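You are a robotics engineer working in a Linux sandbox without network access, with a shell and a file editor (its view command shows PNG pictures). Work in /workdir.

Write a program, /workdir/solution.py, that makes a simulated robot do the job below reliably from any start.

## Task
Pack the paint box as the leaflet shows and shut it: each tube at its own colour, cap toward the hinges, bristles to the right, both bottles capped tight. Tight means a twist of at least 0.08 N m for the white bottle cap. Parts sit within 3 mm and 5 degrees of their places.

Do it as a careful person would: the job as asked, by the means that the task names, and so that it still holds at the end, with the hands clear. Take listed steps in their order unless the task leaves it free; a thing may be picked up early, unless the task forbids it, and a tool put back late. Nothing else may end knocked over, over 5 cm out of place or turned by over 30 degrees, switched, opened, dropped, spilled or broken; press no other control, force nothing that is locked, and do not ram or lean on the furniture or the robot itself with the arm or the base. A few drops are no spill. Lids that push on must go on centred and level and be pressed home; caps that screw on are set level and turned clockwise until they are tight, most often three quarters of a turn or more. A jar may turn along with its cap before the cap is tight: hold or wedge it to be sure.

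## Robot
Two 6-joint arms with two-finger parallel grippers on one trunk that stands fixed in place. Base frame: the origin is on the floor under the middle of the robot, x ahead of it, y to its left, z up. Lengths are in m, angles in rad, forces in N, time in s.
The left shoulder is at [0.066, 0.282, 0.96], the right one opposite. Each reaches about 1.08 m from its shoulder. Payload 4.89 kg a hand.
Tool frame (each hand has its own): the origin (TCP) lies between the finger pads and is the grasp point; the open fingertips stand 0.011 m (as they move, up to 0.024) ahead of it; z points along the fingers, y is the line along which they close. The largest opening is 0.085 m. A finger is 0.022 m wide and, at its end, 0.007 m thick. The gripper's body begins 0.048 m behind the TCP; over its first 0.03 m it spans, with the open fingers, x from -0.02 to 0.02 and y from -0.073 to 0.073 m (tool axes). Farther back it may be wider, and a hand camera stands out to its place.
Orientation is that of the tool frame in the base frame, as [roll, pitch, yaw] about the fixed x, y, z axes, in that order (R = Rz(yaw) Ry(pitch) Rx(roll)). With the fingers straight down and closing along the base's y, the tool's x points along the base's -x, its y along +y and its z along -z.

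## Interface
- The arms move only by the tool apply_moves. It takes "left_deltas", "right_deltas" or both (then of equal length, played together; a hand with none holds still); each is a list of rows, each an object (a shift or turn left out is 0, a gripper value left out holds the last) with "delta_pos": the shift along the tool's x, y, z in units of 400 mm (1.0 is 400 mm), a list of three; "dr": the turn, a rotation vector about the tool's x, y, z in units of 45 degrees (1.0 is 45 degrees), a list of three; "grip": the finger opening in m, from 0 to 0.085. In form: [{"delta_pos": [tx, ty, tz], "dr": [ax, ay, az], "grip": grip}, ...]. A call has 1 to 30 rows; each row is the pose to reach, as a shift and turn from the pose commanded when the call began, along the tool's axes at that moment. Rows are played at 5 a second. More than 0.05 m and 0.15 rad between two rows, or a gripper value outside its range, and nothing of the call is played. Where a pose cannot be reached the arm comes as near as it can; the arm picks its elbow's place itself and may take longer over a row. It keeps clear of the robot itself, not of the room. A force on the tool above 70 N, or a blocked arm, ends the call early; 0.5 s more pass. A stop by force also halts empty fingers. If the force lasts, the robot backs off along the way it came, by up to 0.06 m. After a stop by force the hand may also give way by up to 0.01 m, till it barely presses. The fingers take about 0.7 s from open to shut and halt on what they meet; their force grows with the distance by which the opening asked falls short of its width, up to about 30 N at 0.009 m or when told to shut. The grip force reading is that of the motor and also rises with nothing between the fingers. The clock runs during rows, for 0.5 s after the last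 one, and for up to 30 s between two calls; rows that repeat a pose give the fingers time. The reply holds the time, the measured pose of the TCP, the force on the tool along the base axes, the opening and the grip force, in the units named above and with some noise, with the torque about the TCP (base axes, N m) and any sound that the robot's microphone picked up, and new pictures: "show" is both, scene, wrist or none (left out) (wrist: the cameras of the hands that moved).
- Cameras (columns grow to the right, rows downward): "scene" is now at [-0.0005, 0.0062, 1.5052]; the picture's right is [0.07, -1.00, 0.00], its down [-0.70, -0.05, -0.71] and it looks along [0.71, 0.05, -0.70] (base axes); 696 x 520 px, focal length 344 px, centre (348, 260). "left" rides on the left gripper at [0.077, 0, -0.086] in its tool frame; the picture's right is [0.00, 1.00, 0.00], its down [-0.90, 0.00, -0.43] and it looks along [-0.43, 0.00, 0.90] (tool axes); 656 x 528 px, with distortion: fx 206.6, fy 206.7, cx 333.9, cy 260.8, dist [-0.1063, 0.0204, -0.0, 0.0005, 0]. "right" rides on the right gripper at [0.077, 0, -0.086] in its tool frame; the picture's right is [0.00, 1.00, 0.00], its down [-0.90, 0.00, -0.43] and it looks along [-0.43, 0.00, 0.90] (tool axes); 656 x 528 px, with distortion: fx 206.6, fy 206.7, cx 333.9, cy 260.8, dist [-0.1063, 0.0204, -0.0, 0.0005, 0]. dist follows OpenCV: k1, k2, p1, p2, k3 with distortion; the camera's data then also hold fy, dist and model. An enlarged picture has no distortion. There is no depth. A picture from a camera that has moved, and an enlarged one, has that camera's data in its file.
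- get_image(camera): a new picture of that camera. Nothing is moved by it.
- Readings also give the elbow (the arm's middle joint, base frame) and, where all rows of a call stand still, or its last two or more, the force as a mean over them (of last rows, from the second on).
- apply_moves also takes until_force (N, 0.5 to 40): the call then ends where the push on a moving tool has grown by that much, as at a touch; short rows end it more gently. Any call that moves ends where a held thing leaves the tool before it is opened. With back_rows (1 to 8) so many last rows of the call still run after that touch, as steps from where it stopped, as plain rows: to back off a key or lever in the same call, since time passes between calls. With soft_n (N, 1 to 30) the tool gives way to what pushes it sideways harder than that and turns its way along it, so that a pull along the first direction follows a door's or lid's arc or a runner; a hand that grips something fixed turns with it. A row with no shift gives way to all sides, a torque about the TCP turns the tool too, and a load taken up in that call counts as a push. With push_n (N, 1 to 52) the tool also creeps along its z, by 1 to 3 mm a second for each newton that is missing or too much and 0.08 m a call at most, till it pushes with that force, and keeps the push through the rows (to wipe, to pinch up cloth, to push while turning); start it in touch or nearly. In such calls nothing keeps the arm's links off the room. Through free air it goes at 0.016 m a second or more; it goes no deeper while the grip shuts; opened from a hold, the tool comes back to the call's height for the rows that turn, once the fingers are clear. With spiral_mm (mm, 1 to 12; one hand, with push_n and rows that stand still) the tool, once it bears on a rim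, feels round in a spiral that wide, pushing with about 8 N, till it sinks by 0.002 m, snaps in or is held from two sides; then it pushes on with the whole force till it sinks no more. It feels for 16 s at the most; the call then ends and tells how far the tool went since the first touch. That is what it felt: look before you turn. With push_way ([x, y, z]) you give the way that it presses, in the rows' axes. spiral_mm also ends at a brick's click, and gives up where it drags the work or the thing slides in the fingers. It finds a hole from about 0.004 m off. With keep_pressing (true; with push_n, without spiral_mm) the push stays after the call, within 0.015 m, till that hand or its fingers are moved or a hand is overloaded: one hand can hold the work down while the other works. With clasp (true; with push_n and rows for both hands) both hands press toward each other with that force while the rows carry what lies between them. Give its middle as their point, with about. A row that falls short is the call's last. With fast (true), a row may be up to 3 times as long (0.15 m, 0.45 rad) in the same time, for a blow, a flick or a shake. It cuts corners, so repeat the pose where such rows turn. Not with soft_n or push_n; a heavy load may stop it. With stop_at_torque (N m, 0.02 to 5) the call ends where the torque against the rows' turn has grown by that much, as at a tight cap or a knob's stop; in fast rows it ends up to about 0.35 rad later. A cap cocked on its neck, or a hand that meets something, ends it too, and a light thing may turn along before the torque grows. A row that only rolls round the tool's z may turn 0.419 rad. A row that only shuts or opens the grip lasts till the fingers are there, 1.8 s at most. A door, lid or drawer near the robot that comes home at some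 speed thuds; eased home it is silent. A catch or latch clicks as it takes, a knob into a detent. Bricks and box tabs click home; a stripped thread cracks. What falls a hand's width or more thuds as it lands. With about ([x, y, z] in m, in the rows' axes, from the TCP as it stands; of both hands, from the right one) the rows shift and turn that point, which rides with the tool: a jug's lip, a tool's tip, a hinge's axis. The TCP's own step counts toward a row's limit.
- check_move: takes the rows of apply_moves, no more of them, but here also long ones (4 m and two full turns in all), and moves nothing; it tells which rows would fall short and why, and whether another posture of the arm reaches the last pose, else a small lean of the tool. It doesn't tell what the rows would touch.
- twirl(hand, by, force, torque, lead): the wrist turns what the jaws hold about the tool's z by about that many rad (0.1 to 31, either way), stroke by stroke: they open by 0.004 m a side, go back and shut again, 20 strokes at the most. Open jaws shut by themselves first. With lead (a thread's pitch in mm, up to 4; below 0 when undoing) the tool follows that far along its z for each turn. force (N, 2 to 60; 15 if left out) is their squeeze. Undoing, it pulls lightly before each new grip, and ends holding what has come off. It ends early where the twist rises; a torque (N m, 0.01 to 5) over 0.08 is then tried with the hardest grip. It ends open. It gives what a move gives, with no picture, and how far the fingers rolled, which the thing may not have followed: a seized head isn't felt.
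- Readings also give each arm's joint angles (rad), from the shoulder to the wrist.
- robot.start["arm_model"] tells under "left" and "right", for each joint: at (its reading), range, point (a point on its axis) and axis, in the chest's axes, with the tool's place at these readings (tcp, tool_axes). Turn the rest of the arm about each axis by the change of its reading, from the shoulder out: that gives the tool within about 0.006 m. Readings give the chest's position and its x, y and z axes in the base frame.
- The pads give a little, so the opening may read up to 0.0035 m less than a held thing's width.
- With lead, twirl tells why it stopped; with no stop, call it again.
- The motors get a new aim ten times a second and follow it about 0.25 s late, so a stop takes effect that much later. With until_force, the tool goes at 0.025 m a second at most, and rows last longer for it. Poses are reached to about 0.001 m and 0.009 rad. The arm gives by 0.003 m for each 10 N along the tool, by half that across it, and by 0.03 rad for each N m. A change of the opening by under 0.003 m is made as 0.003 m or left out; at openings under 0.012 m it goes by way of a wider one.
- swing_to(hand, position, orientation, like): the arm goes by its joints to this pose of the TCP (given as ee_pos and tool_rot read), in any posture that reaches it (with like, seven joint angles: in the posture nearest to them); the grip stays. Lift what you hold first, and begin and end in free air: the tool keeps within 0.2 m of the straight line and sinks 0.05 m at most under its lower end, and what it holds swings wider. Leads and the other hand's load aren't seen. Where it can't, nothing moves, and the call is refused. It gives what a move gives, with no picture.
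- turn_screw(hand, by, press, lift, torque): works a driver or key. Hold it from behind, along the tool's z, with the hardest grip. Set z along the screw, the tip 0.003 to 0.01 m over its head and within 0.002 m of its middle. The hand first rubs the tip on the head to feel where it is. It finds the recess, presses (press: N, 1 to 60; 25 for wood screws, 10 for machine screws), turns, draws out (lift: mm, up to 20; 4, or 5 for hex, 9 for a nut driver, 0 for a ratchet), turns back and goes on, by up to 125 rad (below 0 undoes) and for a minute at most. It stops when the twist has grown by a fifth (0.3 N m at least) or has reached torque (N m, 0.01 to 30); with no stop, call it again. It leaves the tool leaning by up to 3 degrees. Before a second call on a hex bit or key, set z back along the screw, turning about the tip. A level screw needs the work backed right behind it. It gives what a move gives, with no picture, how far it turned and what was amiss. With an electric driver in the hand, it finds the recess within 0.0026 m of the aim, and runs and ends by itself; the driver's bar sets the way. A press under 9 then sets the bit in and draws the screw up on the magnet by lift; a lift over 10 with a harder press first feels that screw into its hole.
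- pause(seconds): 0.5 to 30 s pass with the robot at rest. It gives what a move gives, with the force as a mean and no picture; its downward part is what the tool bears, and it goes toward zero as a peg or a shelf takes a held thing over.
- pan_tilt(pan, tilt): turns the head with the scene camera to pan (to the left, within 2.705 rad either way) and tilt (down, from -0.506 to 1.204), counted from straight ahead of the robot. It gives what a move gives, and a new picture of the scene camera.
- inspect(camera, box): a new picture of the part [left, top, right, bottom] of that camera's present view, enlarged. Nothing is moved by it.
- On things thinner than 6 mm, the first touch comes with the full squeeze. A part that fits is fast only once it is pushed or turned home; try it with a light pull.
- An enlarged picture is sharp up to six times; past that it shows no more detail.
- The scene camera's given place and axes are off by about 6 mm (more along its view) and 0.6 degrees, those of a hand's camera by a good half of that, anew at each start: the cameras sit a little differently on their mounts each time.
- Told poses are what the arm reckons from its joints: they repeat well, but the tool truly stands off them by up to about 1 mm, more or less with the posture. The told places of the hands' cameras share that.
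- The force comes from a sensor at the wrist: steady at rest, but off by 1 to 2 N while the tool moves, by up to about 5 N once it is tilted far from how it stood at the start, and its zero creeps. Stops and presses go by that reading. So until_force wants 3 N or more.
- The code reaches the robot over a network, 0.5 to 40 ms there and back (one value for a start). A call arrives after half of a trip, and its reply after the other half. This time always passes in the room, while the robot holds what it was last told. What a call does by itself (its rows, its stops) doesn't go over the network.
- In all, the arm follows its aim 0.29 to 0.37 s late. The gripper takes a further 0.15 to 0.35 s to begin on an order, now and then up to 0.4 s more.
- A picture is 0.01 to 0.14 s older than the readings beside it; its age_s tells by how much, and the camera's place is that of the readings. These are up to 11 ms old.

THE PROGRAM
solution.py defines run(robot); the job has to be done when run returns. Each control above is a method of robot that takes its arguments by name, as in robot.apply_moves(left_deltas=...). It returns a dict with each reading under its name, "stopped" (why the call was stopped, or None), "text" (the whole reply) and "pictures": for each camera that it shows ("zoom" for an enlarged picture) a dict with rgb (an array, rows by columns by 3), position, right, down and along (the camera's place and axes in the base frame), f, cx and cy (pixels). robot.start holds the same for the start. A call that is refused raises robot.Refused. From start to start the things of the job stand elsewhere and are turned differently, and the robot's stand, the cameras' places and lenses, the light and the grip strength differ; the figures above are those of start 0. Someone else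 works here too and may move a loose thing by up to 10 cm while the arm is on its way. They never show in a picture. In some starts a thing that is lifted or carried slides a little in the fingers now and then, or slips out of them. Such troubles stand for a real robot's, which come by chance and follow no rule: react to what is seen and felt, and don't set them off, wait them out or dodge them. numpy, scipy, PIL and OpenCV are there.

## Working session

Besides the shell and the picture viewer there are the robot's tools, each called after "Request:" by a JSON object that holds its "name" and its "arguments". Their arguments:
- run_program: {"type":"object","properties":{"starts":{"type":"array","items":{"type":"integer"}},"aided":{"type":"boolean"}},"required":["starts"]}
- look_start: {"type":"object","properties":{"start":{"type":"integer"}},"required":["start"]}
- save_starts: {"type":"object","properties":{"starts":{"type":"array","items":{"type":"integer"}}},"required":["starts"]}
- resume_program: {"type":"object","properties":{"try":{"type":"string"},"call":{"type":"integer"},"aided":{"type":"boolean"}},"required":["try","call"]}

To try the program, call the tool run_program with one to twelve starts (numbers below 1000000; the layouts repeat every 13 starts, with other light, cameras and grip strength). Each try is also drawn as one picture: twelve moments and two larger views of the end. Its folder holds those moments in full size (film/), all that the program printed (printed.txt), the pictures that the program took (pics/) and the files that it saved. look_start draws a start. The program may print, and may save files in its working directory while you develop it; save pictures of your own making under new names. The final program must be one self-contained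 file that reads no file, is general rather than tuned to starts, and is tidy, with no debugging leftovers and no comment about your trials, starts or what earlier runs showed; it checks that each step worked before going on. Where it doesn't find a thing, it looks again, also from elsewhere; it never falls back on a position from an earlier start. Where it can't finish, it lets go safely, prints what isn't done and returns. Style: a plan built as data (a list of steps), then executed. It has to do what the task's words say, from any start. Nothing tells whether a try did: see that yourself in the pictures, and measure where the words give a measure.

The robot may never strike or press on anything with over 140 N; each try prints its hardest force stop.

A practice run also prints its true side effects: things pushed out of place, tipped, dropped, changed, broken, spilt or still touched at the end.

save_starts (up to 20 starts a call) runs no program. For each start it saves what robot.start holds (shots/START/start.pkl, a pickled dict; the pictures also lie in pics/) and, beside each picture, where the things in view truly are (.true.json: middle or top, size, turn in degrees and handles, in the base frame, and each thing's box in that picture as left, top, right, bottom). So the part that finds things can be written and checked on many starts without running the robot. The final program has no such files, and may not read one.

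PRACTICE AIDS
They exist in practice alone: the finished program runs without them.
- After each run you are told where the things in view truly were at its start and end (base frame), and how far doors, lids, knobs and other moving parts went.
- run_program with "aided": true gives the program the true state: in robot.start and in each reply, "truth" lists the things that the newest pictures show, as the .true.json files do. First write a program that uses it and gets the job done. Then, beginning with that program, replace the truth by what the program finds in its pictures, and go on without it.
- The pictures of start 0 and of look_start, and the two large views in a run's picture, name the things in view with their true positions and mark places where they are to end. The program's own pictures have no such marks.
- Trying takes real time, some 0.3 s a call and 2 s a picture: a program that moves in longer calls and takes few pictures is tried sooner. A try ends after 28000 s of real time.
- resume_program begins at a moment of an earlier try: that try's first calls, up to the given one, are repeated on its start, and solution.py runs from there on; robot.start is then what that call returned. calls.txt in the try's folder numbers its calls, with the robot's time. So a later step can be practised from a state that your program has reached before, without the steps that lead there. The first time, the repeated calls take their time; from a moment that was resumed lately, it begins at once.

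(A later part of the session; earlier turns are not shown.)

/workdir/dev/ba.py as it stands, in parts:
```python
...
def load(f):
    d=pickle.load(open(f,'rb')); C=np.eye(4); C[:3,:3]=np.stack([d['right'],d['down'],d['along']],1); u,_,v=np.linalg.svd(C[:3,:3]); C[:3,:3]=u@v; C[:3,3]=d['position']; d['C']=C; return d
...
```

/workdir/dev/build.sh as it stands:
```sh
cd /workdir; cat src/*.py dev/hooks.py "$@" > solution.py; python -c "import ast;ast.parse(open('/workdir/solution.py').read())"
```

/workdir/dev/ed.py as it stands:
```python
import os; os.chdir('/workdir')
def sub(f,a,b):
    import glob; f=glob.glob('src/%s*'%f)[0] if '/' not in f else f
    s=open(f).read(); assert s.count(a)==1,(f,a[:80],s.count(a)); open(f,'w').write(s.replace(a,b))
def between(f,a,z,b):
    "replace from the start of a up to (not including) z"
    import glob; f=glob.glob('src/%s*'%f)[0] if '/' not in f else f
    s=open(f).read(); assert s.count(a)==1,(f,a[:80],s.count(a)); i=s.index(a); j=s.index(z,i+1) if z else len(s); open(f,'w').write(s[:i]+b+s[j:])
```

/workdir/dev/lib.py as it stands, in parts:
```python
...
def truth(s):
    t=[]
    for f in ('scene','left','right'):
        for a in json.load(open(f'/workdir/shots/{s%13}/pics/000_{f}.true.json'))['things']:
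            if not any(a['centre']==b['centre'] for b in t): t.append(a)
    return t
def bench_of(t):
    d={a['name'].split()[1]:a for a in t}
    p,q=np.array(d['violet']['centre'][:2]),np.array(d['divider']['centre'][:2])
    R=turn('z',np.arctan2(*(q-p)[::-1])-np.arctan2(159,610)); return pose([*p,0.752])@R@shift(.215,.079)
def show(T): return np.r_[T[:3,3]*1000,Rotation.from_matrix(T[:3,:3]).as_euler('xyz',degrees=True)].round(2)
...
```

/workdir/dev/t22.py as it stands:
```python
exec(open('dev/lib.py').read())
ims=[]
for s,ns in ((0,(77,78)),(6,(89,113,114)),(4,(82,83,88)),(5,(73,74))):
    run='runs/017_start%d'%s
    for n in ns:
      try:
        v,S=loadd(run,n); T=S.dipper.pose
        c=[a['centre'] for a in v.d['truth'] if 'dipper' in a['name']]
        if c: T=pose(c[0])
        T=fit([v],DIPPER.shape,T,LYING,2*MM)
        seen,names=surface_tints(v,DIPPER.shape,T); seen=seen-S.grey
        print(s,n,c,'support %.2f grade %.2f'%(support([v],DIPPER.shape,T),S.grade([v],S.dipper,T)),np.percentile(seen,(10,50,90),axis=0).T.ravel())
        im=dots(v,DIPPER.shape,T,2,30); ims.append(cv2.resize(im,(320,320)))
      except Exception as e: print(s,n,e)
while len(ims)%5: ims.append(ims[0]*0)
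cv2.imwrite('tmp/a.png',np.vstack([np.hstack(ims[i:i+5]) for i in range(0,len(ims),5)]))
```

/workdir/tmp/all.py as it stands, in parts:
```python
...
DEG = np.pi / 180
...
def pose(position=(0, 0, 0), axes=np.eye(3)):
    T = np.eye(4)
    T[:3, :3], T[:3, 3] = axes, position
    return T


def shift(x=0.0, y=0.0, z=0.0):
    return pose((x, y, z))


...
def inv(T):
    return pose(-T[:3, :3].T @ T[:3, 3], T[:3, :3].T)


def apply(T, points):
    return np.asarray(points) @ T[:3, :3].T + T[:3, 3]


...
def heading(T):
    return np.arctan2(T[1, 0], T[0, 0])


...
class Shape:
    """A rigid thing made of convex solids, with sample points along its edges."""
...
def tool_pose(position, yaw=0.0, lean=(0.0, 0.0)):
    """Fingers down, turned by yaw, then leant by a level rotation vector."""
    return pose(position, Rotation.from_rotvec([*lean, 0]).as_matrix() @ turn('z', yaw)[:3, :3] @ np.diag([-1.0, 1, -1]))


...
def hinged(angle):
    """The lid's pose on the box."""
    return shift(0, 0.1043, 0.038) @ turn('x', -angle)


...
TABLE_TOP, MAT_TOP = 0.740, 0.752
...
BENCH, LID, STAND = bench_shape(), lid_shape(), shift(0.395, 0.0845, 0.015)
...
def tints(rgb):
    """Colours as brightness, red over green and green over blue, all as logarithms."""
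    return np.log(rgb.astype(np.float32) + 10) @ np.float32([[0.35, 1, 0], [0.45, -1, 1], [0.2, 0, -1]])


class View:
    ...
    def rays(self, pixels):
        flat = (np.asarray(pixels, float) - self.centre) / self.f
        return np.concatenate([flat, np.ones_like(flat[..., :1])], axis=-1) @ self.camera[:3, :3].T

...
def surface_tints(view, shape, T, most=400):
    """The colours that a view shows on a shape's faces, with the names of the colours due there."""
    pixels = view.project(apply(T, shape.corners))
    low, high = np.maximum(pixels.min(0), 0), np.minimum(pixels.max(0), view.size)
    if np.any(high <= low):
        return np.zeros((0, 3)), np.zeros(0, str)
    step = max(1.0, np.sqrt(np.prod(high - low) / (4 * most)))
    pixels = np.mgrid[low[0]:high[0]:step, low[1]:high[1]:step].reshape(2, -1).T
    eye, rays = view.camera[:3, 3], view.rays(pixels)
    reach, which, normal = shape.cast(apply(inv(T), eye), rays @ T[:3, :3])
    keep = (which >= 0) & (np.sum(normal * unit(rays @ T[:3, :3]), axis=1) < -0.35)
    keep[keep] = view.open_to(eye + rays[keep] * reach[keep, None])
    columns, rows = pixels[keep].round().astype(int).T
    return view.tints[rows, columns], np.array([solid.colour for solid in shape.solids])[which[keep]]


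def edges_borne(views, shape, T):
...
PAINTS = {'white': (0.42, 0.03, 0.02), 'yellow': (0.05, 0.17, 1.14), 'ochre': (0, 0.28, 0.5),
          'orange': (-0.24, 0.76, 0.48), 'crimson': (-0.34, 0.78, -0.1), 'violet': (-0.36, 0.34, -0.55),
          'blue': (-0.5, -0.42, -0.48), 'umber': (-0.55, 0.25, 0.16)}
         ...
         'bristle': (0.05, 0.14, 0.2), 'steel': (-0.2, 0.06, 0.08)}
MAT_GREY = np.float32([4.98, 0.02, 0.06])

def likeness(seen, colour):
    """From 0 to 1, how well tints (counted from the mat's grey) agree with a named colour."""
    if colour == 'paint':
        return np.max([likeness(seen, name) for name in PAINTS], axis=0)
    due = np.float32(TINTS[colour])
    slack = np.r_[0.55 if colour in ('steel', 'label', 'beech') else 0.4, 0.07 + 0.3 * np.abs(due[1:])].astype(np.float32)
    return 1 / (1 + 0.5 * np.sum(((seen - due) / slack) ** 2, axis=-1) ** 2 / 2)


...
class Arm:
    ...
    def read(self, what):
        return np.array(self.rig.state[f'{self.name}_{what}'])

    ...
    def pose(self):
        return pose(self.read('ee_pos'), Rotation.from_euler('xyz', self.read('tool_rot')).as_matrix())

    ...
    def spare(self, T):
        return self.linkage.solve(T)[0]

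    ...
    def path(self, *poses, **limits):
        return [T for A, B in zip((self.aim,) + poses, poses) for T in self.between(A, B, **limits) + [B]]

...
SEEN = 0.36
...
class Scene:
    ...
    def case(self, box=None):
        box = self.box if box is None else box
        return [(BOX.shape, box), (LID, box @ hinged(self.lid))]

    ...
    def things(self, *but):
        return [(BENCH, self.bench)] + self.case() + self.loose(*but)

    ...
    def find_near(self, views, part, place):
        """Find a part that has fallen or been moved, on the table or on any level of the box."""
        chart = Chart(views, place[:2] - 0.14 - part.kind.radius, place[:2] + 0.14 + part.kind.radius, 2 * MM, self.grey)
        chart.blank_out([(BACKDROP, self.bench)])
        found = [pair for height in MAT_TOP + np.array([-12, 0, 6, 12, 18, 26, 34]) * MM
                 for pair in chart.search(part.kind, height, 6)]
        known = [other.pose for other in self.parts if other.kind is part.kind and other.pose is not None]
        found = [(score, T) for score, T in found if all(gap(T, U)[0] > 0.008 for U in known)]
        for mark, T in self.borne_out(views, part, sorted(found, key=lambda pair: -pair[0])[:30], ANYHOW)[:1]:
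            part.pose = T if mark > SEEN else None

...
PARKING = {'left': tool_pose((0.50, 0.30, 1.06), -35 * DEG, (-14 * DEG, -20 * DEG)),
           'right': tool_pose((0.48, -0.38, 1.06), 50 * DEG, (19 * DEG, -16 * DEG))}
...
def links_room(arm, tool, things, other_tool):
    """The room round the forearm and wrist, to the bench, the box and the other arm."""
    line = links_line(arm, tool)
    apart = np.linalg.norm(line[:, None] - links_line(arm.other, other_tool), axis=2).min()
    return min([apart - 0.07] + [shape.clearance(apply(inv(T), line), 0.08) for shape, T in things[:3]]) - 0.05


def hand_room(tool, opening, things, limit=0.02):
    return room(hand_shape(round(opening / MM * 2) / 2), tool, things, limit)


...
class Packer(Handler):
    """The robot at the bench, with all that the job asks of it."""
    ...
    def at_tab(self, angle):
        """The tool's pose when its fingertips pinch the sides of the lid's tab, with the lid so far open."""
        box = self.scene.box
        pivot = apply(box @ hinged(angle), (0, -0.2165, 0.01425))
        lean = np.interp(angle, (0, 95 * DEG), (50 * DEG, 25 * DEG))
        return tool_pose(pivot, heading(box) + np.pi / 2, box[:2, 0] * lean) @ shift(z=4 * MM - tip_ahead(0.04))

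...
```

View /workdir/tmp/a.png

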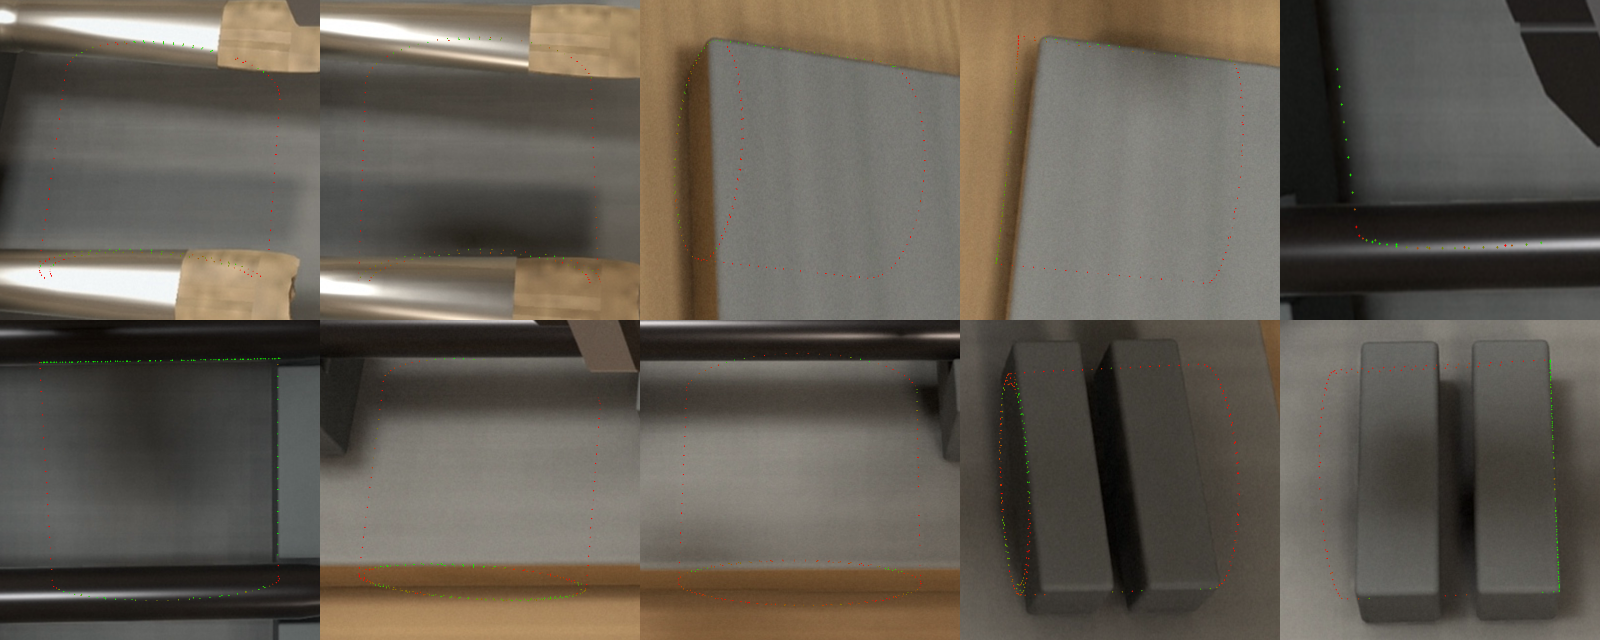

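```bash
cd /workdir && cat > tmp/e.py <<'E'
exec(open('dev/ed.py').read())
sub('30','''    columns, rows = pixels[keep].round().astype(int).T
    return view.tints[rows, columns], np.array([solid.colour for solid in shape.solids])[which[keep]]''',
'''    columns, rows = pixels[keep].round().astype(int).T
    names = np.array([solid.colour for solid in shape.solids])[which[keep]]
    outward = np.sum(normal[keep] * apply(inv(T), eye + rays[keep] * reach[keep, None]), axis=1) > 0
    return view.tints[rows, columns], np.where((names == 'steel') & outward, 'mirror', names)''')
sub('35','''MAT_GREY =''','''EITHER = {'paint': list(PAINTS), 'mirror': ['steel', 'beech']}
MAT_GREY =''')
sub('35','''    if colour == 'paint':
        return np.max([likeness(seen, name) for name in PAINTS], axis=0)''','''    if colour in EITHER:
        return np.max([likeness(seen, name) for name in EITHER[colour]], axis=0)''')
E
python tmp/e.py; python dev/t22.py
cat >> dev/lib.py <<'E'
class Dummy:
    def __init__(s,start): s.start=start
def snap(run,n):
    "an offline Packer from a snapshot"
    R=pickle.load(open(sorted(glob.glob('/workdir/runs/*'+run))[-1]+'/s%02d.pkl'%n,'rb'))
    pk=Packer(Dummy({**R['state'],'pictures':R['lenses']})); S=pk.scene
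    S.bench,S.box,S.lid,S.grey=(R[k] for k in ('bench','box','lid','grey'))
    for p,T in zip(S.parts,R['poses']): p.pose=T
    for a,(aim,mount,held,in_hand,w) in zip(pk.rig.arms,R['arms']): a.aim,a.mount,a.held,a.in_hand,a.held_width=aim,mount,None if held is None else S.parts[held],in_hand,w
    return pk
E
cat > dev/t24.py <<'E'
exec(open('dev/lib.py').read())
pk=snap('017_start5',20); S=pk.scene; print(S.lid/DEG)
arc = np.array([pk.at_tab(angle) for angle in np.linspace(S.lid, 0, 10)])
for arm in pk.rig.arms:
    print(arm.name,arm.spare(arc)*1000,show(arm.aim))
    G=pk.at_tab(S.lid)@shift(z=-.06); print(show(G),arm.spare(G),hand_room(G,.06,S.things()),links_room(arm,G,S.things(),PARKING[arm.other.name]))
arm=pk.rig.left
for T in arm.path(G,step=.03): print(show(T),arm.spare(T).round(3),round(hand_room(T,.06,S.things()),3),round(links_room(arm,T,S.things(),PARKING[arm.other.name]),3))
E
python dev/t24.py
```

```text
0 77 [[0.815, -0.402, 0.755]] support 0.76 grade 0.76 [-1.   -0.59 -0.4   0.07  0.21  0.25  0.12  0.32  0.39]
0 78 [[0.815, -0.402, 0.755]] support 0.78 grade 0.78 [-1.36 -0.7  -0.48  0.1   0.22  0.28  0.18  0.34  0.42]
6 89 [[0.639, -0.342, 0.755]] support 0.65 grade 0.65 [-0.63 -0.38  0.44  0.01  0.07  0.23 -0.01  0.11  0.32]
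6 113 [[0.628, -0.248, 0.755]] support 0.75 grade 0.75 [-1.34 -0.48 -0.23  0.06  0.21  0.26  0.12  0.32  0.41]
6 114 [[0.628, -0.248, 0.755]] support 0.76 grade 0.76 [-1.22 -0.42 -0.18  0.08  0.21  0.24  0.13  0.32  0.36]
4 82 [[0.61, -0.232, 0.755]] support 0.60 grade 0.60 [-0.72 -0.37 -0.07  0.04  0.08  0.24  0.05  0.12  0.35]
4 83 [[0.61, -0.232, 0.755]] support 0.61 grade 0.61 [-0.8  -0.46  0.29  0.01  0.08  0.24  0.01  0.12  0.33]
4 88 [[0.774, 0.078, 0.773]] support 0.70 grade 0.70 [-0.59 -0.36  0.14  0.03  0.06  0.2   0.04  0.1   0.24]
5 73 [[0.894, -0.315, 0.767]] support 0.58 grade 0.58 [-0.78 -0.21 -0.15 -0.    0.01  0.08  0.03  0.05  0.09]
5 74 index -1 is out of bounds for axis 0 with size 0
94.42064832264774
left [ -5.99  37.7   82.39 126.77 169.29 208.14 241.29 266.6  282.16 286.65] [ 500.    300.   1060.    180.     24.41  145.  ]
[ 926.71   12.31 1075.54  180.     25.15 -179.65] -0.0021316146574286154 0.02 0.03
right [-16.7   26.75  71.15 115.19 157.35 195.82 228.6  253.63 269.03 273.52] [ 771.12   96.16  843.2   152.24   27.02 -102.74]
[ 926.71   12.31 1075.54  180.     25.15 -179.65] -0.012720343169504433 0.02 0.03
[ 523.71  284.02 1060.86 -179.98   24.21  146.97] 0.42 0.02 0.03
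[ 547.41  268.03 1061.73 -179.97   24.03  148.93] 0.401 0.02 0.03
[ 571.12  252.05 1062.59 -179.97   23.89  150.9 ] 0.38 0.02 0.03
[ 594.82  236.07 1063.45 -179.99   23.77  152.86] 0.358 0.02 0.03
[ 618.53  220.09 1064.32  179.99   23.68  154.82] 0.335 0.02 0.03
[ 642.24  204.1  1065.18  179.97   23.62  156.78] 0.312 0.02 0.03
[ 665.94  188.12 1066.04  179.94   23.59  158.74] 0.288 0.02 0.03
[ 689.65  172.14 1066.91  179.91   23.58  160.69] 0.263 0.02 0.03
[ 713.35  156.15 1067.77  179.88   23.61  162.65] 0.238 0.02 0.03
[ 737.06  140.17 1068.63  179.85   23.67  164.61] 0.212 0.02 0.03
[ 760.77  124.19 1069.5   179.83   23.76  166.57] 0.186 0.02 0.03
[ 784.47  108.21 1070.36  179.82   23.87  168.53] 0.16 0.02 0.03
[ 808.18   92.22 1071.23  179.81   24.02  170.49] 0.133 0.02 0.03
[ 831.88   76.24 1072.09  179.82   24.19  172.46] 0.107 0.02 0.03
[ 855.59   60.26 1072.95  179.84   24.39  174.43] 0.08 0.02 0.03
[ 879.3    44.27 1073.82  179.87   24.62  176.4 ] 0.053 0.02 0.03
[ 903.     28.29 1074.68  179.93   24.87  178.37] 0.025 0.02 0.03
[ 926.71   12.31 1075.54  180.     25.15 -179.65] -0.002 0.02 0.03
[ 926.71   12.31 1075.54  180.     25.15 -179.65] -0.002 0.02 0.03
```

```bash
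cd /workdir && cat > tmp/e.py <<'E'
exec(open('dev/ed.py').read())
sub('75','''        lean = np.interp(angle, (0, 95 * DEG), (50 * DEG, 25 * DEG))
        return tool_pose(pivot, heading(box) + np.pi / 2, box[:2, 0] * lean) @''','''        return tool_pose(pivot, heading(box) + np.pi / 2, box[:2, 0] * 45 * DEG) @''')
sub('55','part.pose = T if mark > SEEN else None','part.pose = T if mark > 1.15 * SEEN else None')
E
python tmp/e.py
cat > dev/t24.py <<'E'
exec(open('dev/lib.py').read())
pk=snap('017_start5',20); S=pk.scene; S.lid=95*DEG
for s in range(13):
    t=truth(s); S.bench=bench_of(t); b=t[0]; S.box=pose([*b['centre'][:2],MAT_TOP],S.bench[:3,:3])
    arc = np.array([pk.at_tab(angle) for angle in np.linspace(S.lid, 0, 10)])
    print(s,b['centre'],[round(arm.spare(arc).min()*1000) for arm in pk.rig.arms],[round(1000*hand_room(T,.04,[(BENCH,S.bench)]+S.case(S.box)[:1]+[(Shape(LID.solids[:1]+LID.solids[2:]),S.box@hinged(a))]),1) for T,a in zip(arc,np.linspace(S.lid,0,10))][::3])
E
python dev/t24.py; sh dev/build.sh
```

```text
0 [0.829, 0.086, 0.771] [88, 3] [np.float64(0.9), np.float64(3.6), np.float64(4.3), np.float64(1.1)]
1 [0.822, 0.012, 0.771] [61, 48] [np.float64(0.9), np.float64(3.6), np.float64(4.3), np.float64(1.1)]
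2 [0.825, 0.01, 0.771] [57, 47] [np.float64(0.9), np.float64(3.6), np.float64(4.3), np.float64(1.1)]
3 [0.813, 0.015, 0.771] [69, 55] [np.float64(0.9), np.float64(3.6), np.float64(4.3), np.float64(1.1)]
4 [0.829, 0.116, 0.771] [99, -14] [np.float64(0.9), np.float64(3.6), np.float64(4.3), np.float64(1.1)]
5 [0.825, 0.01, 0.771] [57, 47] [np.float64(0.9), np.float64(3.6), np.float64(4.3), np.float64(1.1)]
6 [0.825, -0.04, 0.771] [32, 71] [np.float64(0.9), np.float64(3.6), np.float64(4.3), np.float64(1.1)]
7 [0.834, 0.073, 0.771] [77, 7] [np.float64(0.9), np.float64(3.6), np.float64(4.3), np.float64(1.1)]
8 [0.848, 0.098, 0.771] [75, -19] [np.float64(0.9), np.float64(3.6), np.float64(4.3), np.float64(1.1)]
9 [0.834, 0.009, 0.771] [49, 40] [np.float64(0.9), np.float64(3.6), np.float64(4.3), np.float64(1.1)]
10 [0.795, -0.066, 0.771] [44, 108] [np.float64(0.9), np.float64(3.6), np.float64(4.3), np.float64(1.1)]
11 [0.871, 0.023, 0.771] [23, 1] [np.float64(0.9), np.float64(3.6), np.float64(4.3), np.float64(1.1)]
12 [0.868, -0.008, 0.771] [11, 19] [np.float64(0.9), np.float64(3.6), np.float64(4.3), np.float64(1.1)]
```

Request:
{"name": "run_program", "arguments": {"starts": [7,8,11,1], "aided": true}}

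```text
start 7: the program ran to its end; ended at 759 s after 455 calls; force stops 0; side effects: none; picture: runs/018_start7/film.png
truly, at the start (base frame, m): walnut paint box middle [0.834, 0.073, 0.771], turned -91.0 degrees; small white paint tube middle [0.898, 0.41, 0.758], turned -86.0 degrees; small yellow paint tube middle [0.757, 0.35, 0.758], turned -86.0 degrees; small ochre paint tube middle [0.896, 0.287, 0.758], turned -91.0 degrees; small orange paint tube middle [0.758, 0.472, 0.758], turned -96.0 degrees; small crimson paint tube middle [0.897, 0.348, 0.758], turned -96.0 degrees; small violet paint tube middle [0.756, 0.289, 0.758], turned -96.0 degrees; small blue paint tube middle [0.758, 0.411, 0.758], turned -91.0 degrees; small umber paint tube middle [0.898, 0.47, 0.758], turned -91.0 degrees; tube keeper bar middle [0.645, 0.195, 0.746], turned 93.0 degrees; box divider middle [0.91, -0.323, 0.767], turned -91.0 degrees; box dipper middle [0.967, -0.248, 0.767], turned -90.0 degrees; square medium bottle middle [0.937, -0.143, 0.777], turned -91.0 degrees; square medium bottle middle [0.912, -0.229, 0.777], turned -121.0 degrees; short black brush middle [0.701, -0.231, 0.768], turned -91.0 degrees; short black brush middle [0.741, -0.231, 0.768], turned -91.0 degrees
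truly, at the end (base frame, m): walnut paint box middle [0.834, 0.073, 0.771], turned -91.0 degrees; small white paint tube middle [0.881, 0.197, 0.764], turned -90.0 degrees; small yellow paint tube middle [0.88, 0.162, 0.764], turned -90.0 degrees; small ochre paint tube middle [0.88, 0.127, 0.764], turned -91.0 degrees; small orange paint tube middle [0.88, 0.091, 0.764], turned -91.0 degrees; small crimson paint tube middle [0.88, 0.054, 0.764], turned -91.0 degrees; small violet paint tube middle [0.88, 0.019, 0.764], turned -90.0 degrees; small blue paint tube middle [0.879, -0.018, 0.764], turned -90.0 degrees; small umber paint tube middle [0.878, -0.053, 0.764], turned -91.0 degrees; tube keeper bar middle [0.847, 0.073, 0.781], turned -91.0 degrees; box divider middle [0.78, 0.063, 0.773], turned -91.0 degrees; box dipper middle [0.613, -0.101, 0.756], turned -90.0 degrees; square medium bottle middle [0.937, -0.143, 0.777], turned -91.0 degrees; square medium bottle middle [0.912, -0.229, 0.777], turned -121.0 degrees; short black brush middle [0.701, -0.231, 0.768], turned -91.0 degrees; short black brush middle [0.741, -0.231, 0.768], turned -91.0 degrees
the dipper is not where it was
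the fingers did not close on the dipper
the dipper is not where it was
the fingers did not close on the dipper
the dipper is not where it was
there is no way to move the dipper
the dipper is not where it was
the dipper is not where it was
there is no way to move the dipper
the dipper is not where it was
Stopped, as the dipper is not in its place. Not done: stand the dipper in its socket; stand a bottle in its socket; stand a bottle in its socket; screw a cap on tight; screw a cap on tight; lay a brush in the racks; lay a brush in the racks; lay a brush in the racks; shut the lid

start 8: the program ran to its end; ended at 106 s after 46 calls; force stops 0; side effects: none; picture: runs/018_start8/film.png
truly, at the start (base frame, m): walnut paint box middle [0.848, 0.098, 0.771], turned 93.0 degrees; small white paint tube middle [0.899, 0.448, 0.758], turned -86.0 degrees; small yellow paint tube middle [0.758, 0.39, 0.758], turned -86.0 degrees; small ochre paint tube middle [0.896, 0.326, 0.758], turned -91.0 degrees; small orange paint tube middle [0.76, 0.512, 0.758], turned -96.0 degrees; small crimson paint tube middle [0.898, 0.387, 0.758], turned -96.0 degrees; small violet paint tube middle [0.756, 0.329, 0.758], turned -96.0 degrees; small blue paint tube middle [0.759, 0.451, 0.758], turned -91.0 degrees; small umber paint tube middle [0.9, 0.509, 0.758], turned -91.0 degrees; tube keeper bar middle [0.683, 0.116, 0.759], turned -91.0 degrees; box divider middle [0.901, -0.285, 0.767], turned -91.0 degrees; box dipper middle [0.895, -0.23, 0.767], turned -27.0 degrees; square medium bottle middle [1.03, -0.096, 0.756], turned -65.0 degrees; square medium bottle middle [0.908, -0.168, 0.777], turned 158.0 degrees; short black brush middle [0.694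, -0.19, 0.768], turned -91.0 degrees; short black brush middle [0.734, -0.191, 0.768], turned -91.0 degrees
truly, at the end (base frame, m): walnut paint box middle [0.848, 0.098, 0.771], turned 93.0 degrees; small white paint tube middle [0.899, 0.448, 0.758], turned -86.0 degrees; small yellow paint tube middle [0.758, 0.39, 0.758], turned -86.0 degrees; small ochre paint tube middle [0.896, 0.326, 0.758], turned -91.0 degrees; small orange paint tube middle [0.76, 0.512, 0.758], turned -96.0 degrees; small crimson paint tube middle [0.898, 0.387, 0.758], turned -96.0 degrees; small violet paint tube middle [0.756, 0.329, 0.758], turned -96.0 degrees; small blue paint tube middle [0.759, 0.451, 0.758], turned -91.0 degrees; small umber paint tube middle [0.9, 0.509, 0.758], turned -91.0 degrees; tube keeper bar middle [0.683, 0.116, 0.759], turned -91.0 degrees; box divider middle [0.901, -0.285, 0.767], turned -91.0 degrees; box dipper middle [0.895, -0.23, 0.767], turned -27.0 degrees; square medium bottle middle [1.03, -0.096, 0.756], turned -65.0 degrees; square medium bottle middle [0.908, -0.168, 0.777], turned 158.0 degrees; short black brush middle [0.694, -0.19, 0.768], turned -91.0 degrees; short black brush middle [0.734, -0.191, 0.768], turned -91.0 degrees
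there is no way to turn the box
there is no way to turn the box
there is no way to turn the box
there is no way to turn the box
there is no way to turn the box
there is no way to turn the box
there is no way to turn the box
there is no way to turn the box
there is no way to turn the box
there is no way to turn the box
there is no way to turn the box
there is no way to turn the box
there is no way to turn the box
there is no way to turn the box
there is no way to turn the box
there is no way to turn the box
there is no way to turn the box
there is no way to turn the box
there is no way to turn the box
there is no way to turn the box
there is no way to turn the box
there is no way to turn the box
there is no way to turn the box
there is no way to turn the box
Stopped, as the box does not face the robot. Not done: turn the box to face the robot; lay the white tube in its slot; lay the yellow tube in its slot; lay the ochre tube in its slot; lay the orange tube in its slot; lay the crimson tube in its slot; lay the violet tube in its slot; lay the blue tube in its slot; lay the umber tube in its slot; lay the keeper bar over the tubes; slide the divider in; stand the dipper in its socket; stand a bottle in its socket; stand a bottle in its socket; screw a cap on tight; screw a cap on tight; lay a brush in the racks; lay a brush in the racks; lay a brush in the racks; shut the lid

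start 11: the program ran to its end; ended at 105 s after 46 calls; force stops 0; side effects: none; picture: runs/018_start11/film.png
truly, at the start (base frame, m): walnut paint box middle [0.871, 0.023, 0.771], turned 87.0 degrees; small white paint tube middle [0.9, 0.361, 0.758], turned -86.0 degrees; small yellow paint tube middle [0.759, 0.302, 0.758], turned -86.0 degrees; small ochre paint tube middle [0.898, 0.239, 0.758], turned -91.0 degrees; small orange paint tube middle [0.761, 0.424, 0.758], turned -96.0 degrees; small crimson paint tube middle [0.899, 0.299, 0.758], turned -96.0 degrees; small violet paint tube middle [0.758, 0.241, 0.758], turned -96.0 degrees; small blue paint tube middle [0.76, 0.363, 0.758], turned -91.0 degrees; small umber paint tube middle [0.901, 0.422, 0.758], turned -91.0 degrees; tube keeper bar middle [0.686, 0.027, 0.759], turned -91.0 degrees; box divider middle [0.907, -0.372, 0.767], turned -91.0 degrees; box dipper middle [0.937, -0.317, 0.767], turned -96.0 degrees; square medium bottle middle [0.91, -0.2, 0.777], turned -76.0 degrees; square medium bottle middle [0.934, -0.252, 0.777], turned -91.0 degrees; short black brush middle [0.699, -0.278, 0.768], turned -91.0 degrees; short black brush middle [0.739, -0.279, 0.768], turned -91.0 degrees
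truly, at the end (base frame, m): walnut paint box middle [0.871, 0.023, 0.771], turned 87.0 degrees; small white paint tube middle [0.9, 0.361, 0.758], turned -86.0 degrees; small yellow paint tube middle [0.759, 0.302, 0.758], turned -86.0 degrees; small ochre paint tube middle [0.898, 0.239, 0.758], turned -91.0 degrees; small orange paint tube middle [0.761, 0.424, 0.758], turned -96.0 degrees; small crimson paint tube middle [0.899, 0.299, 0.758], turned -96.0 degrees; small violet paint tube middle [0.758, 0.241, 0.758], turned -96.0 degrees; small blue paint tube middle [0.76, 0.363, 0.758], turned -91.0 degrees; small umber paint tube middle [0.901, 0.422, 0.758], turned -91.0 degrees; tube keeper bar middle [0.686, 0.027, 0.759], turned -91.0 degrees; box divider middle [0.907, -0.372, 0.767], turned -91.0 degrees; box dipper middle [0.937, -0.317, 0.767], turned -96.0 degrees; square medium bottle middle [0.91, -0.2, 0.777], turned -76.0 degrees; square medium bottle middle [0.934, -0.252, 0.777], turned -91.0 degrees; short black brush middle [0.699, -0.278, 0.768], turned -91.0 degrees; short black brush middle [0.739, -0.279, 0.768], turned -91.0 degrees
there is no way to turn the box
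there is no way to turn the box
there is no way to turn the box
there is no way to turn the box
there is no way to turn the box
there is no way to turn the box
there is no way to turn the box
there is no way to turn the box
there is no way to turn the box
there is no way to turn the box
there is no way to turn the box
there is no way to turn the box
there is no way to turn the box
there is no way to turn the box
there is no way to turn the box
there is no way to turn the box
there is no way to turn the box
there is no way to turn the box
there is no way to turn the box
there is no way to turn the box
there is no way to turn the box
there is no way to turn the box
there is no way to turn the box
there is no way to turn the box
Stopped, as the box does not face the robot. Not done: turn the box to face the robot; lay the white tube in its slot; lay the yellow tube in its slot; lay the ochre tube in its slot; lay the orange tube in its slot; lay the crimson tube in its slot; lay the violet tube in its slot; lay the blue tube in its slot; lay the umber tube in its slot; lay the keeper bar over the tubes; slide the divider in; stand the dipper in its socket; stand a bottle in its socket; stand a bottle in its socket; screw a cap on tight; screw a cap on tight; lay a brush in the racks; lay a brush in the racks; lay a brush in the racks; shut the lid

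start 1: the program ran to its end; ended at 430 s after 271 calls; force stops 0; side effects: none; picture: runs/018_start1/film.png
truly, at the start (base frame, m): walnut paint box middle [0.822, 0.012, 0.771], turned -91.0 degrees; small white paint tube middle [0.891, 0.347, 0.758], turned -86.0 degrees; small yellow paint tube middle [0.75, 0.29, 0.758], turned -86.0 degrees; small ochre paint tube middle [0.888, 0.225, 0.758], turned -91.0 degrees; small orange paint tube middle [0.753, 0.412, 0.758], turned -96.0 degrees; small crimson paint tube middle [0.89, 0.286, 0.758], turned -96.0 degrees; small violet paint tube middle [0.748, 0.229, 0.758], turned -96.0 degrees; small blue paint tube middle [0.751, 0.351, 0.758], turned -91.0 degrees; small umber paint tube middle [0.909, 0.46, 0.746], turned 105.0 degrees; tube keeper bar middle [0.663, 0.101, 0.759], turned -93.0 degrees; box divider middle [0.893, -0.385, 0.767], turned -91.0 degrees; box dipper middle [0.936, -0.472, 0.755], turned 53.0 degrees; square medium bottle middle [0.902, -0.219, 0.777], turned -121.0 degrees; square medium bottle middle [0.91, -0.324, 0.777], turned -166.0 degrees; short black brush middle [0.685, -0.29, 0.768], turned -91.0 degrees; short black brush middle [0.725, -0.291, 0.768], turned -91.0 degrees
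truly, at the end (base frame, m): walnut paint box middle [0.822, 0.012, 0.771], turned -91.0 degrees; small white paint tube middle [0.872, 0.136, 0.764], turned -91.0 degrees; small yellow paint tube middle [0.87, 0.101, 0.764], turned -92.0 degrees; small ochre paint tube middle [0.869, 0.065, 0.764], turned -92.0 degrees; small orange paint tube middle [0.868, 0.029, 0.764], turned -92.0 degrees; small crimson paint tube middle [0.867, -0.007, 0.764], turned -92.0 degrees; small violet paint tube middle [0.867, -0.043, 0.764], turned -92.0 degrees; small blue paint tube middle [0.866, -0.08, 0.764], turned -90.0 degrees; small umber paint tube middle [0.909, 0.46, 0.746], turned 105.0 degrees; tube keeper bar middle [0.663, 0.101, 0.759], turned -93.0 degrees; box divider middle [0.893, -0.385, 0.767], turned -91.0 degrees; box dipper middle [0.936, -0.472, 0.755], turned 53.0 degrees; square medium bottle middle [0.902, -0.219, 0.777], turned -121.0 degrees; square medium bottle middle [0.91, -0.324, 0.777], turned -166.0 degrees; short black brush middle [0.685, -0.29, 0.768], turned -91.0 degrees; short black brush middle [0.725, -0.291, 0.768], turned -91.0 degrees
there is no way to move the umber tube
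there is no way to move the umber tube
there is no way to move the umber tube
there is no way to move the umber tube
there is no way to move the umber tube
the left arm was stopped: stopped in row 3 (left hand): the arm was blocked (forearm on something outside); the commanded pose is now the measured one
the left arm was stopped: stopped in row 3 (left hand): the arm was blocked (forearm on something outside); the commanded pose is now the measured one
the left arm was stopped: stopped in row 3 (left hand): the arm was blocked (forearm on something outside); the commanded pose is now the measured one
the left arm was stopped: stopped in row 3 (left hand): the arm was blocked (forearm on something outside); the commanded pose is now the measured one
the left arm was stopped: stopped in row 3 (left hand): the arm was blocked (forearm on something outside); the commanded pose is now the measured one
the left arm was stopped: stopped in row 3 (left hand): the arm was blocked (forearm on something outside); the commanded pose is now the measured one
the left arm was stopped: stopped in row 3 (left hand): the arm was blocked (forearm on something outside); the commanded pose is now the measured one
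the left arm was stopped: fell short
the left arm was stopped: fell short
there is no way to move the umber tube
the left arm was stopped: stopped in row 2 (left hand): the arm was blocked (forearm on something outside); the commanded pose is now the measured one
there is no way to move the umber tube
Stopped, as the umber tube is not in its place. Not done: lay the umber tube in its slot; lay the keeper bar over the tubes; slide the divider in; stand the dipper in its socket; stand a bottle in its socket; stand a bottle in its socket; screw a cap on tight; screw a cap on tight; lay a brush in the racks; lay a brush in the racks; lay a brush in the racks; shut the lid
```

```bash
cd /workdir; awk '/== step 10 /,0' runs/018_start7/log.txt | grep -v "box v" | cut -c1-190 | head -75
```

```text
  272/200 == step 10 lay the keeper bar over the tubes
  272/200 route keeper bar 6s r(0.64,0.23) y-87 l-0/-0 o7 c1.6 | r^(0.61,0.06) y-0 l45/-0 o6 c1.8 | l^(0.67,0.09) y-0 l-45/0 o12 c2.3 | l(0.85,0.11) y90 l0/0 o6 c1.8
  283/202   jaws 85.0 -> 85.2 0.0 [-0.7  0.8  0.2]
  290/206   settled v64 keeper bar [69, 67, 68] [ 0.3  1.2 -0.8 -0.  -0.3  0.4]
  290/206     err [-0.  -0.3 -0.2]
  294/208   feel 0.9 [ 0.6 -0.1  0.9] [0.3 0.  0.5]
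  296/209   jaws 5.0 -> 14.1 28.5 [ 0.7 -0.2  0.4]
  297/210 route keeper bar 1s r^(0.61,0.06) y-1 l45/-0 o6 c1.3 | l^(0.67,0.09) y-0 l-45/0 o12 c2.3 | l(0.85,0.11) y90 l0/0 o6 c1.8
  307/215   settled v66 keeper bar [33, 71, 71] [ 1.  -0.6 -0.1  1.5 -0.7  0.1]
  307/215     err [-1.   0.7 -0.6]
  315/220   feel 0.8 [-0.2  0.9  0.2] [-1.2  2.   3.6]
  317/221   jaws 3.0 -> 12.0 27.8 [-1.7  1.6  3.8]
  318/222   jaws 20.1 -> 20.1 0.1 [1.7 0.3 0.3]
  324/225   jaws 85.0 -> 85.2 0.0 [1.3 0.3 0.3]
  324/225 route keeper bar 0s l(0.85,0.11) y90 l0/-0 o6 c0.5
  329/228   load v68 [61, 74] [-0.8  0.   0.3  0.3 -1.  -0.2] err [-0.7  0.8 -1.3]
  331/231   load v70 [61, 60] [-0.1  0.   0.3  0.2  0.   0. ] err [-0.4  0.3 -2. ]
  340/236   feel 0.0 [-0.1  0.2  0. ] [0.  0.8 1.9]
  342/237   jaws 18.0 -> 18.0 0.1 [0.3 0.5 1.6]
  343/239 seated keeper bar True [67] [-1.6 -0.6  0.  -0.  -1.5 -0.2] err [-0.9  2.6 -1.2]
  343/239 == step 11 slide the divider in
  343/239 route divider 0s r(0.91,-0.32) y-0 l-1/-0 o12 c0.0 | r(0.78,0.06) y-0 l0/0 o6 c0.0
  350/241   jaws 85.0 -> 85.2 0.1 [-0.1  0.9  0.1]
  354/245   settled v73 divider [69, 70, 70] [ 0.6 -1.3  1.3 -0.   0.7 -0.1]
  354/245     err [-0.   0.2 -0.1]
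  358/247   feel 0.5 [-0.1  0.3  0.5] [0.6 0.  0.6]
  359/248   jaws -5.0 -> 3.9 33.2 [0.7 0.1 0.7]
  360/249 route divider 0s r(0.78,0.06) y-0 l0/0 o6 c0.0
  364/252   load v75 [62, 64] [ 0.7  0.3  0.4 -0.1  0.  -0.4] err [-1.1  0.6 -0.2]
  367/255   load v77 [60, 63] [-0.3  0.1  0.2 -0.  -0.  -0.2] err [-0.6  0.6 -0.7]
  375/260    > apply_moves stopped in row 14 (right hand): touch
  375/260   feel 17.5 [ 0.4  0.7 17.5] [-0.5  1.4  0.9]
  377/261   press [-1.3  0.7 17.2] [-4.1  1.3  4.5] [0.  0.1 0.1]
  379/262   press [ 0.6  0.3 13.7] [0.9 3.6 2. ] [0.1 0.  0.2]
  381/263   press [-0.2  1.8 11.2] [-0.2  5.   2.7] [ 0.1 -0.   0.2]
  382/264   press [-0.3 -0.7  6. ] [0.8 0.4 1.5] [0.  0.1 0.1]
  384/265   press [-2.5  0.7  4.7] [-9.6 -1.7  4.9] [0.  0.3 0.1]
  387/266   press [1.8 0.2 1.7] [5.4 3.6 4.7] [0.1 0.1 0.1]
  389/267   press [-0.7  2.9  0.7] [-0.2  8.5  2.7] [0.2 0.1 0.3]
  392/269   jaws 9.9 -> 9.9 0.1 [0.6 0.  0.4]
  393/271 seated divider True [52] [-0.1 -0.3  0.2 -0.1 -0.1 -0.2] err [-0.4  0.1 -1. ]
  393/271 == step 12 stand the dipper in its socket
  393/271 route dipper 1s r(0.96,-0.26) y60 l43/-26 o12 c1.8 | r(0.63,-0.11) y-0 l0/40 o6 c1.1 | r(0.59,-0.11) y-0 l-0/-40 o12 c1.1 | r(0.78,0.02) y-61 l44/24 o6 c1.8
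  400/275   settled v80 dipper [72, 74, 67] [ 0.8  1.  -3.1 -0.3  0.3  0. ]
  400/275     err [-0.4 -0.6 -0.4]
  404/278   feel 0.2 [0.4 0.5 0.2] [2.2 0.2 1.1]
  406/279   jaws 23.0 -> 31.5 28.5 [2.1 0.7 3.6]
  408/280 route dipper 0s r(0.64,-0.10) y-0 l0/40 o6 c1.2 | r(0.59,-0.11) y-0 l-0/-40 o12 c1.1 | r(0.78,0.02) y-61 l44/24 o6 c1.8
  419/282    > apply_moves stopped in row 25 (right hand): touch
  419/282   feel 2.3 [-0.2 -0.2  2.3] [0.7 0.8 0.1]
  421/283   jaws 37.5 -> 37.5 0.0 [ 1.1  0.4 -0.4]
  422/284 route dipper 0s r(0.59,-0.11) y-0 l-0/-40 o12 c1.1 | r(0.78,0.02) y-61 l44/24 o6 c1.8
  427/288   settled v82 dipper [35, 30, 37] [ 0.1 -5.1  0.4  0.4 -0.  -0. ]
  427/288 TROUBLE the dipper is not where it was [30, 37] [52, 60]
  437/295   find_near v85 dipper [29, 29, 37, 57] False 
  458/305   found v89 ('dipper', [683.0, -54.0, 768.0])
  458/305 route dipper 1s r(0.69,-0.05) y1 l-1/40 o12 c1.6 | r(0.60,0.01) y-0 l-0/-50 o6 c2.6 | l(0.61,0.01) y-0 l0/-0 o12 c0.0 | l(0.78,0.03) y60 l-0/0 o6 c0.1
  468/309   settled v91 dipper [31, 45, 43] [ 3.3 -0.6  0.9  1.8  5.6  0.1]
  468/309     err [71.2 46.   9.2]
  471/311   feel 0.2 [-0.1  0.2  0.2] [ 1.1  0.8 -0.4]
  473/312   jaws 23.0 -> 22.8 0.0 [ 0.9  0.8 -0.3]
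  474/313   jaws 44.0 -> 43.5 0.1 [ 1.1  0.6 -0.5]
  476/314 TROUBLE the fingers did not close on the dipper [45, 43] [45, 43]
  477/315 route dipper 2s l(0.69,-0.05) y-1 l0/5 o12 c0.3 | l(0.61,0.01) y-0 l-0/0 o6 c0.3 | r(0.64,0.01) y-0 l0/40 o12 c1.1 | r(0.78,0.02) y90 l50/-0 o6 c1.9
  484/317   jaws 85.0 -> 85.2 0.1 [1.4 0.1 0.2]
  489/321   settled v93 dipper [14, 13, 13] [-2.5  0.2 -2.6  2.2 -5.2  0.1]
  489/321 TROUBLE the dipper is not where it was [13, 13] [13, 13]
  497/324   jaws 85.0 -> 85.2 0.1 [-0.5  1.3 -0.1]
  506/330   find_near v96 dipper [40, 43, 43, 43] [ 678.6 -191.2  771.9   -0.    84.5   -1.2] err [ 65.6 -90.2  15.9]
  506/330 route dipper 2s r(0.68,-0.19) y-1 l1/34 o12 c1.1 | r(0.60,-0.11) y-0 l-0/-50 o6 c2.6 | l(0.61,-0.11) y-0 l0/-0 o12 c0.0 | l(0.78,0.03) y59 l0/-0 o6 c0.1
  520/334   settled v98 dipper [52, 51, 54] [ 4.1 -1.2  2.7 -0.4  5.5  0. ]
  520/334     err [ 68.7 -91.5  12. ]
  524/336   feel 0.1 [-0.  -0.3  0.1] [ 0.9  0.7 -0.8]
  526/337   jaws 23.0 -> 24.9 4.5 [2.2 9.  1. ]
  528/338   jaws 44.0 -> 43.5 0.0 [ 0.8  0.5 -0.9]
```

```bash
cd /workdir && awk '/== step 9 /,0' runs/018_start1/log.txt | grep -v "box v" | cut -c1-170 | head -24; grep -h TROUBLE runs/018_start1/log.txt | cut -c1-60 | head -3
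```

```text
  250/175 == step 9 lay the umber tube in its slot
  250/175 route umber tube 1s 
  250/175 TROUBLE there is no way to move the umber tube [86, 70] [79, 71]
  263/182   find_near v58 umber tube [11, 12, 12, 14] [908.9 459.9 745.8   9.4   2.2 105.6] err [-0.1 -0.1 -0.2]
  263/182 route umber tube 1s 
  263/182 TROUBLE there is no way to move the umber tube [10, 8] [16, 18]
  281/192   found v62 ('umber tube', [908.0, 458.0, 746.0])
  281/192 route umber tube 1s 
  281/192 TROUBLE there is no way to move the umber tube [17, 32] [21, 32]
  304/203   found v66 ('umber tube', [911.0, 460.0, 745.0])
  304/203 route umber tube 1s 
  304/203 TROUBLE there is no way to move the umber tube [23, 16] [27, 18]
  323/211   find_near v69 umber tube [13, 13, 15, 20] [908.9 459.9 745.6   9.3   1.9 105.4] err [-0.1 -0.1 -0.4]
  323/211 route umber tube 1s 
  323/211 TROUBLE there is no way to move the umber tube [20, 10] [31, 17]
  341/221   found v73 ('umber tube', [908.0, 458.0, 746.0])
  341/221 route umber tube 2s l(0.88,0.46) y22 l-9/-32 o12 c3.9 | l(0.61,0.23) y-87 l-30/19 o2 c4.5 | r(0.61,0.22) y88 l5/-0 o12 c0.3 | r(0.89,-0.12) y-1 l-0/-5 o2 c1.0
  354/225    > apply_moves the left forearm leant on something, up to 27 N | stops so far: 1 | stopped in row 3 (left hand): the arm was blocked (forearm on something out
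  354/225 TROUBLE the left arm was stopped: stopped in row 3 (left hand): the arm was blocked (forearm on something outside); the commanded pose is now the measured one [
  356/226    > pause the left forearm leant on something, up to 7 N | stops so far: 1
  356/226 route umber tube 2s l(0.88,0.46) y22 l-9/-32 o12 c3.9 | l(0.61,0.23) y-87 l-30/19 o2 c4.5 | r(0.61,0.22) y88 l5/-0 o12 c0.3 | r(0.89,-0.12) y-1 l-0/-5 o2 c1.0
  359/227    > apply_moves the left forearm leant on something, up to 7 N | stops so far: 1
  360/229    > apply_moves the left forearm leant on something, up to 19 N | stops so far: 2 | stopped in row 3 (left hand): the arm was blocked (forearm on something out
  360/229 TROUBLE the left arm was stopped: stopped in row 3 (left hand): the arm was blocked (forearm on something outside); the commanded pose is now the measured one [
  250/175 TROUBLE there is no way to move the umber tube [86
  263/182 TROUBLE there is no way to move the umber tube [10
  281/192 TROUBLE there is no way to move the umber tube [17
```

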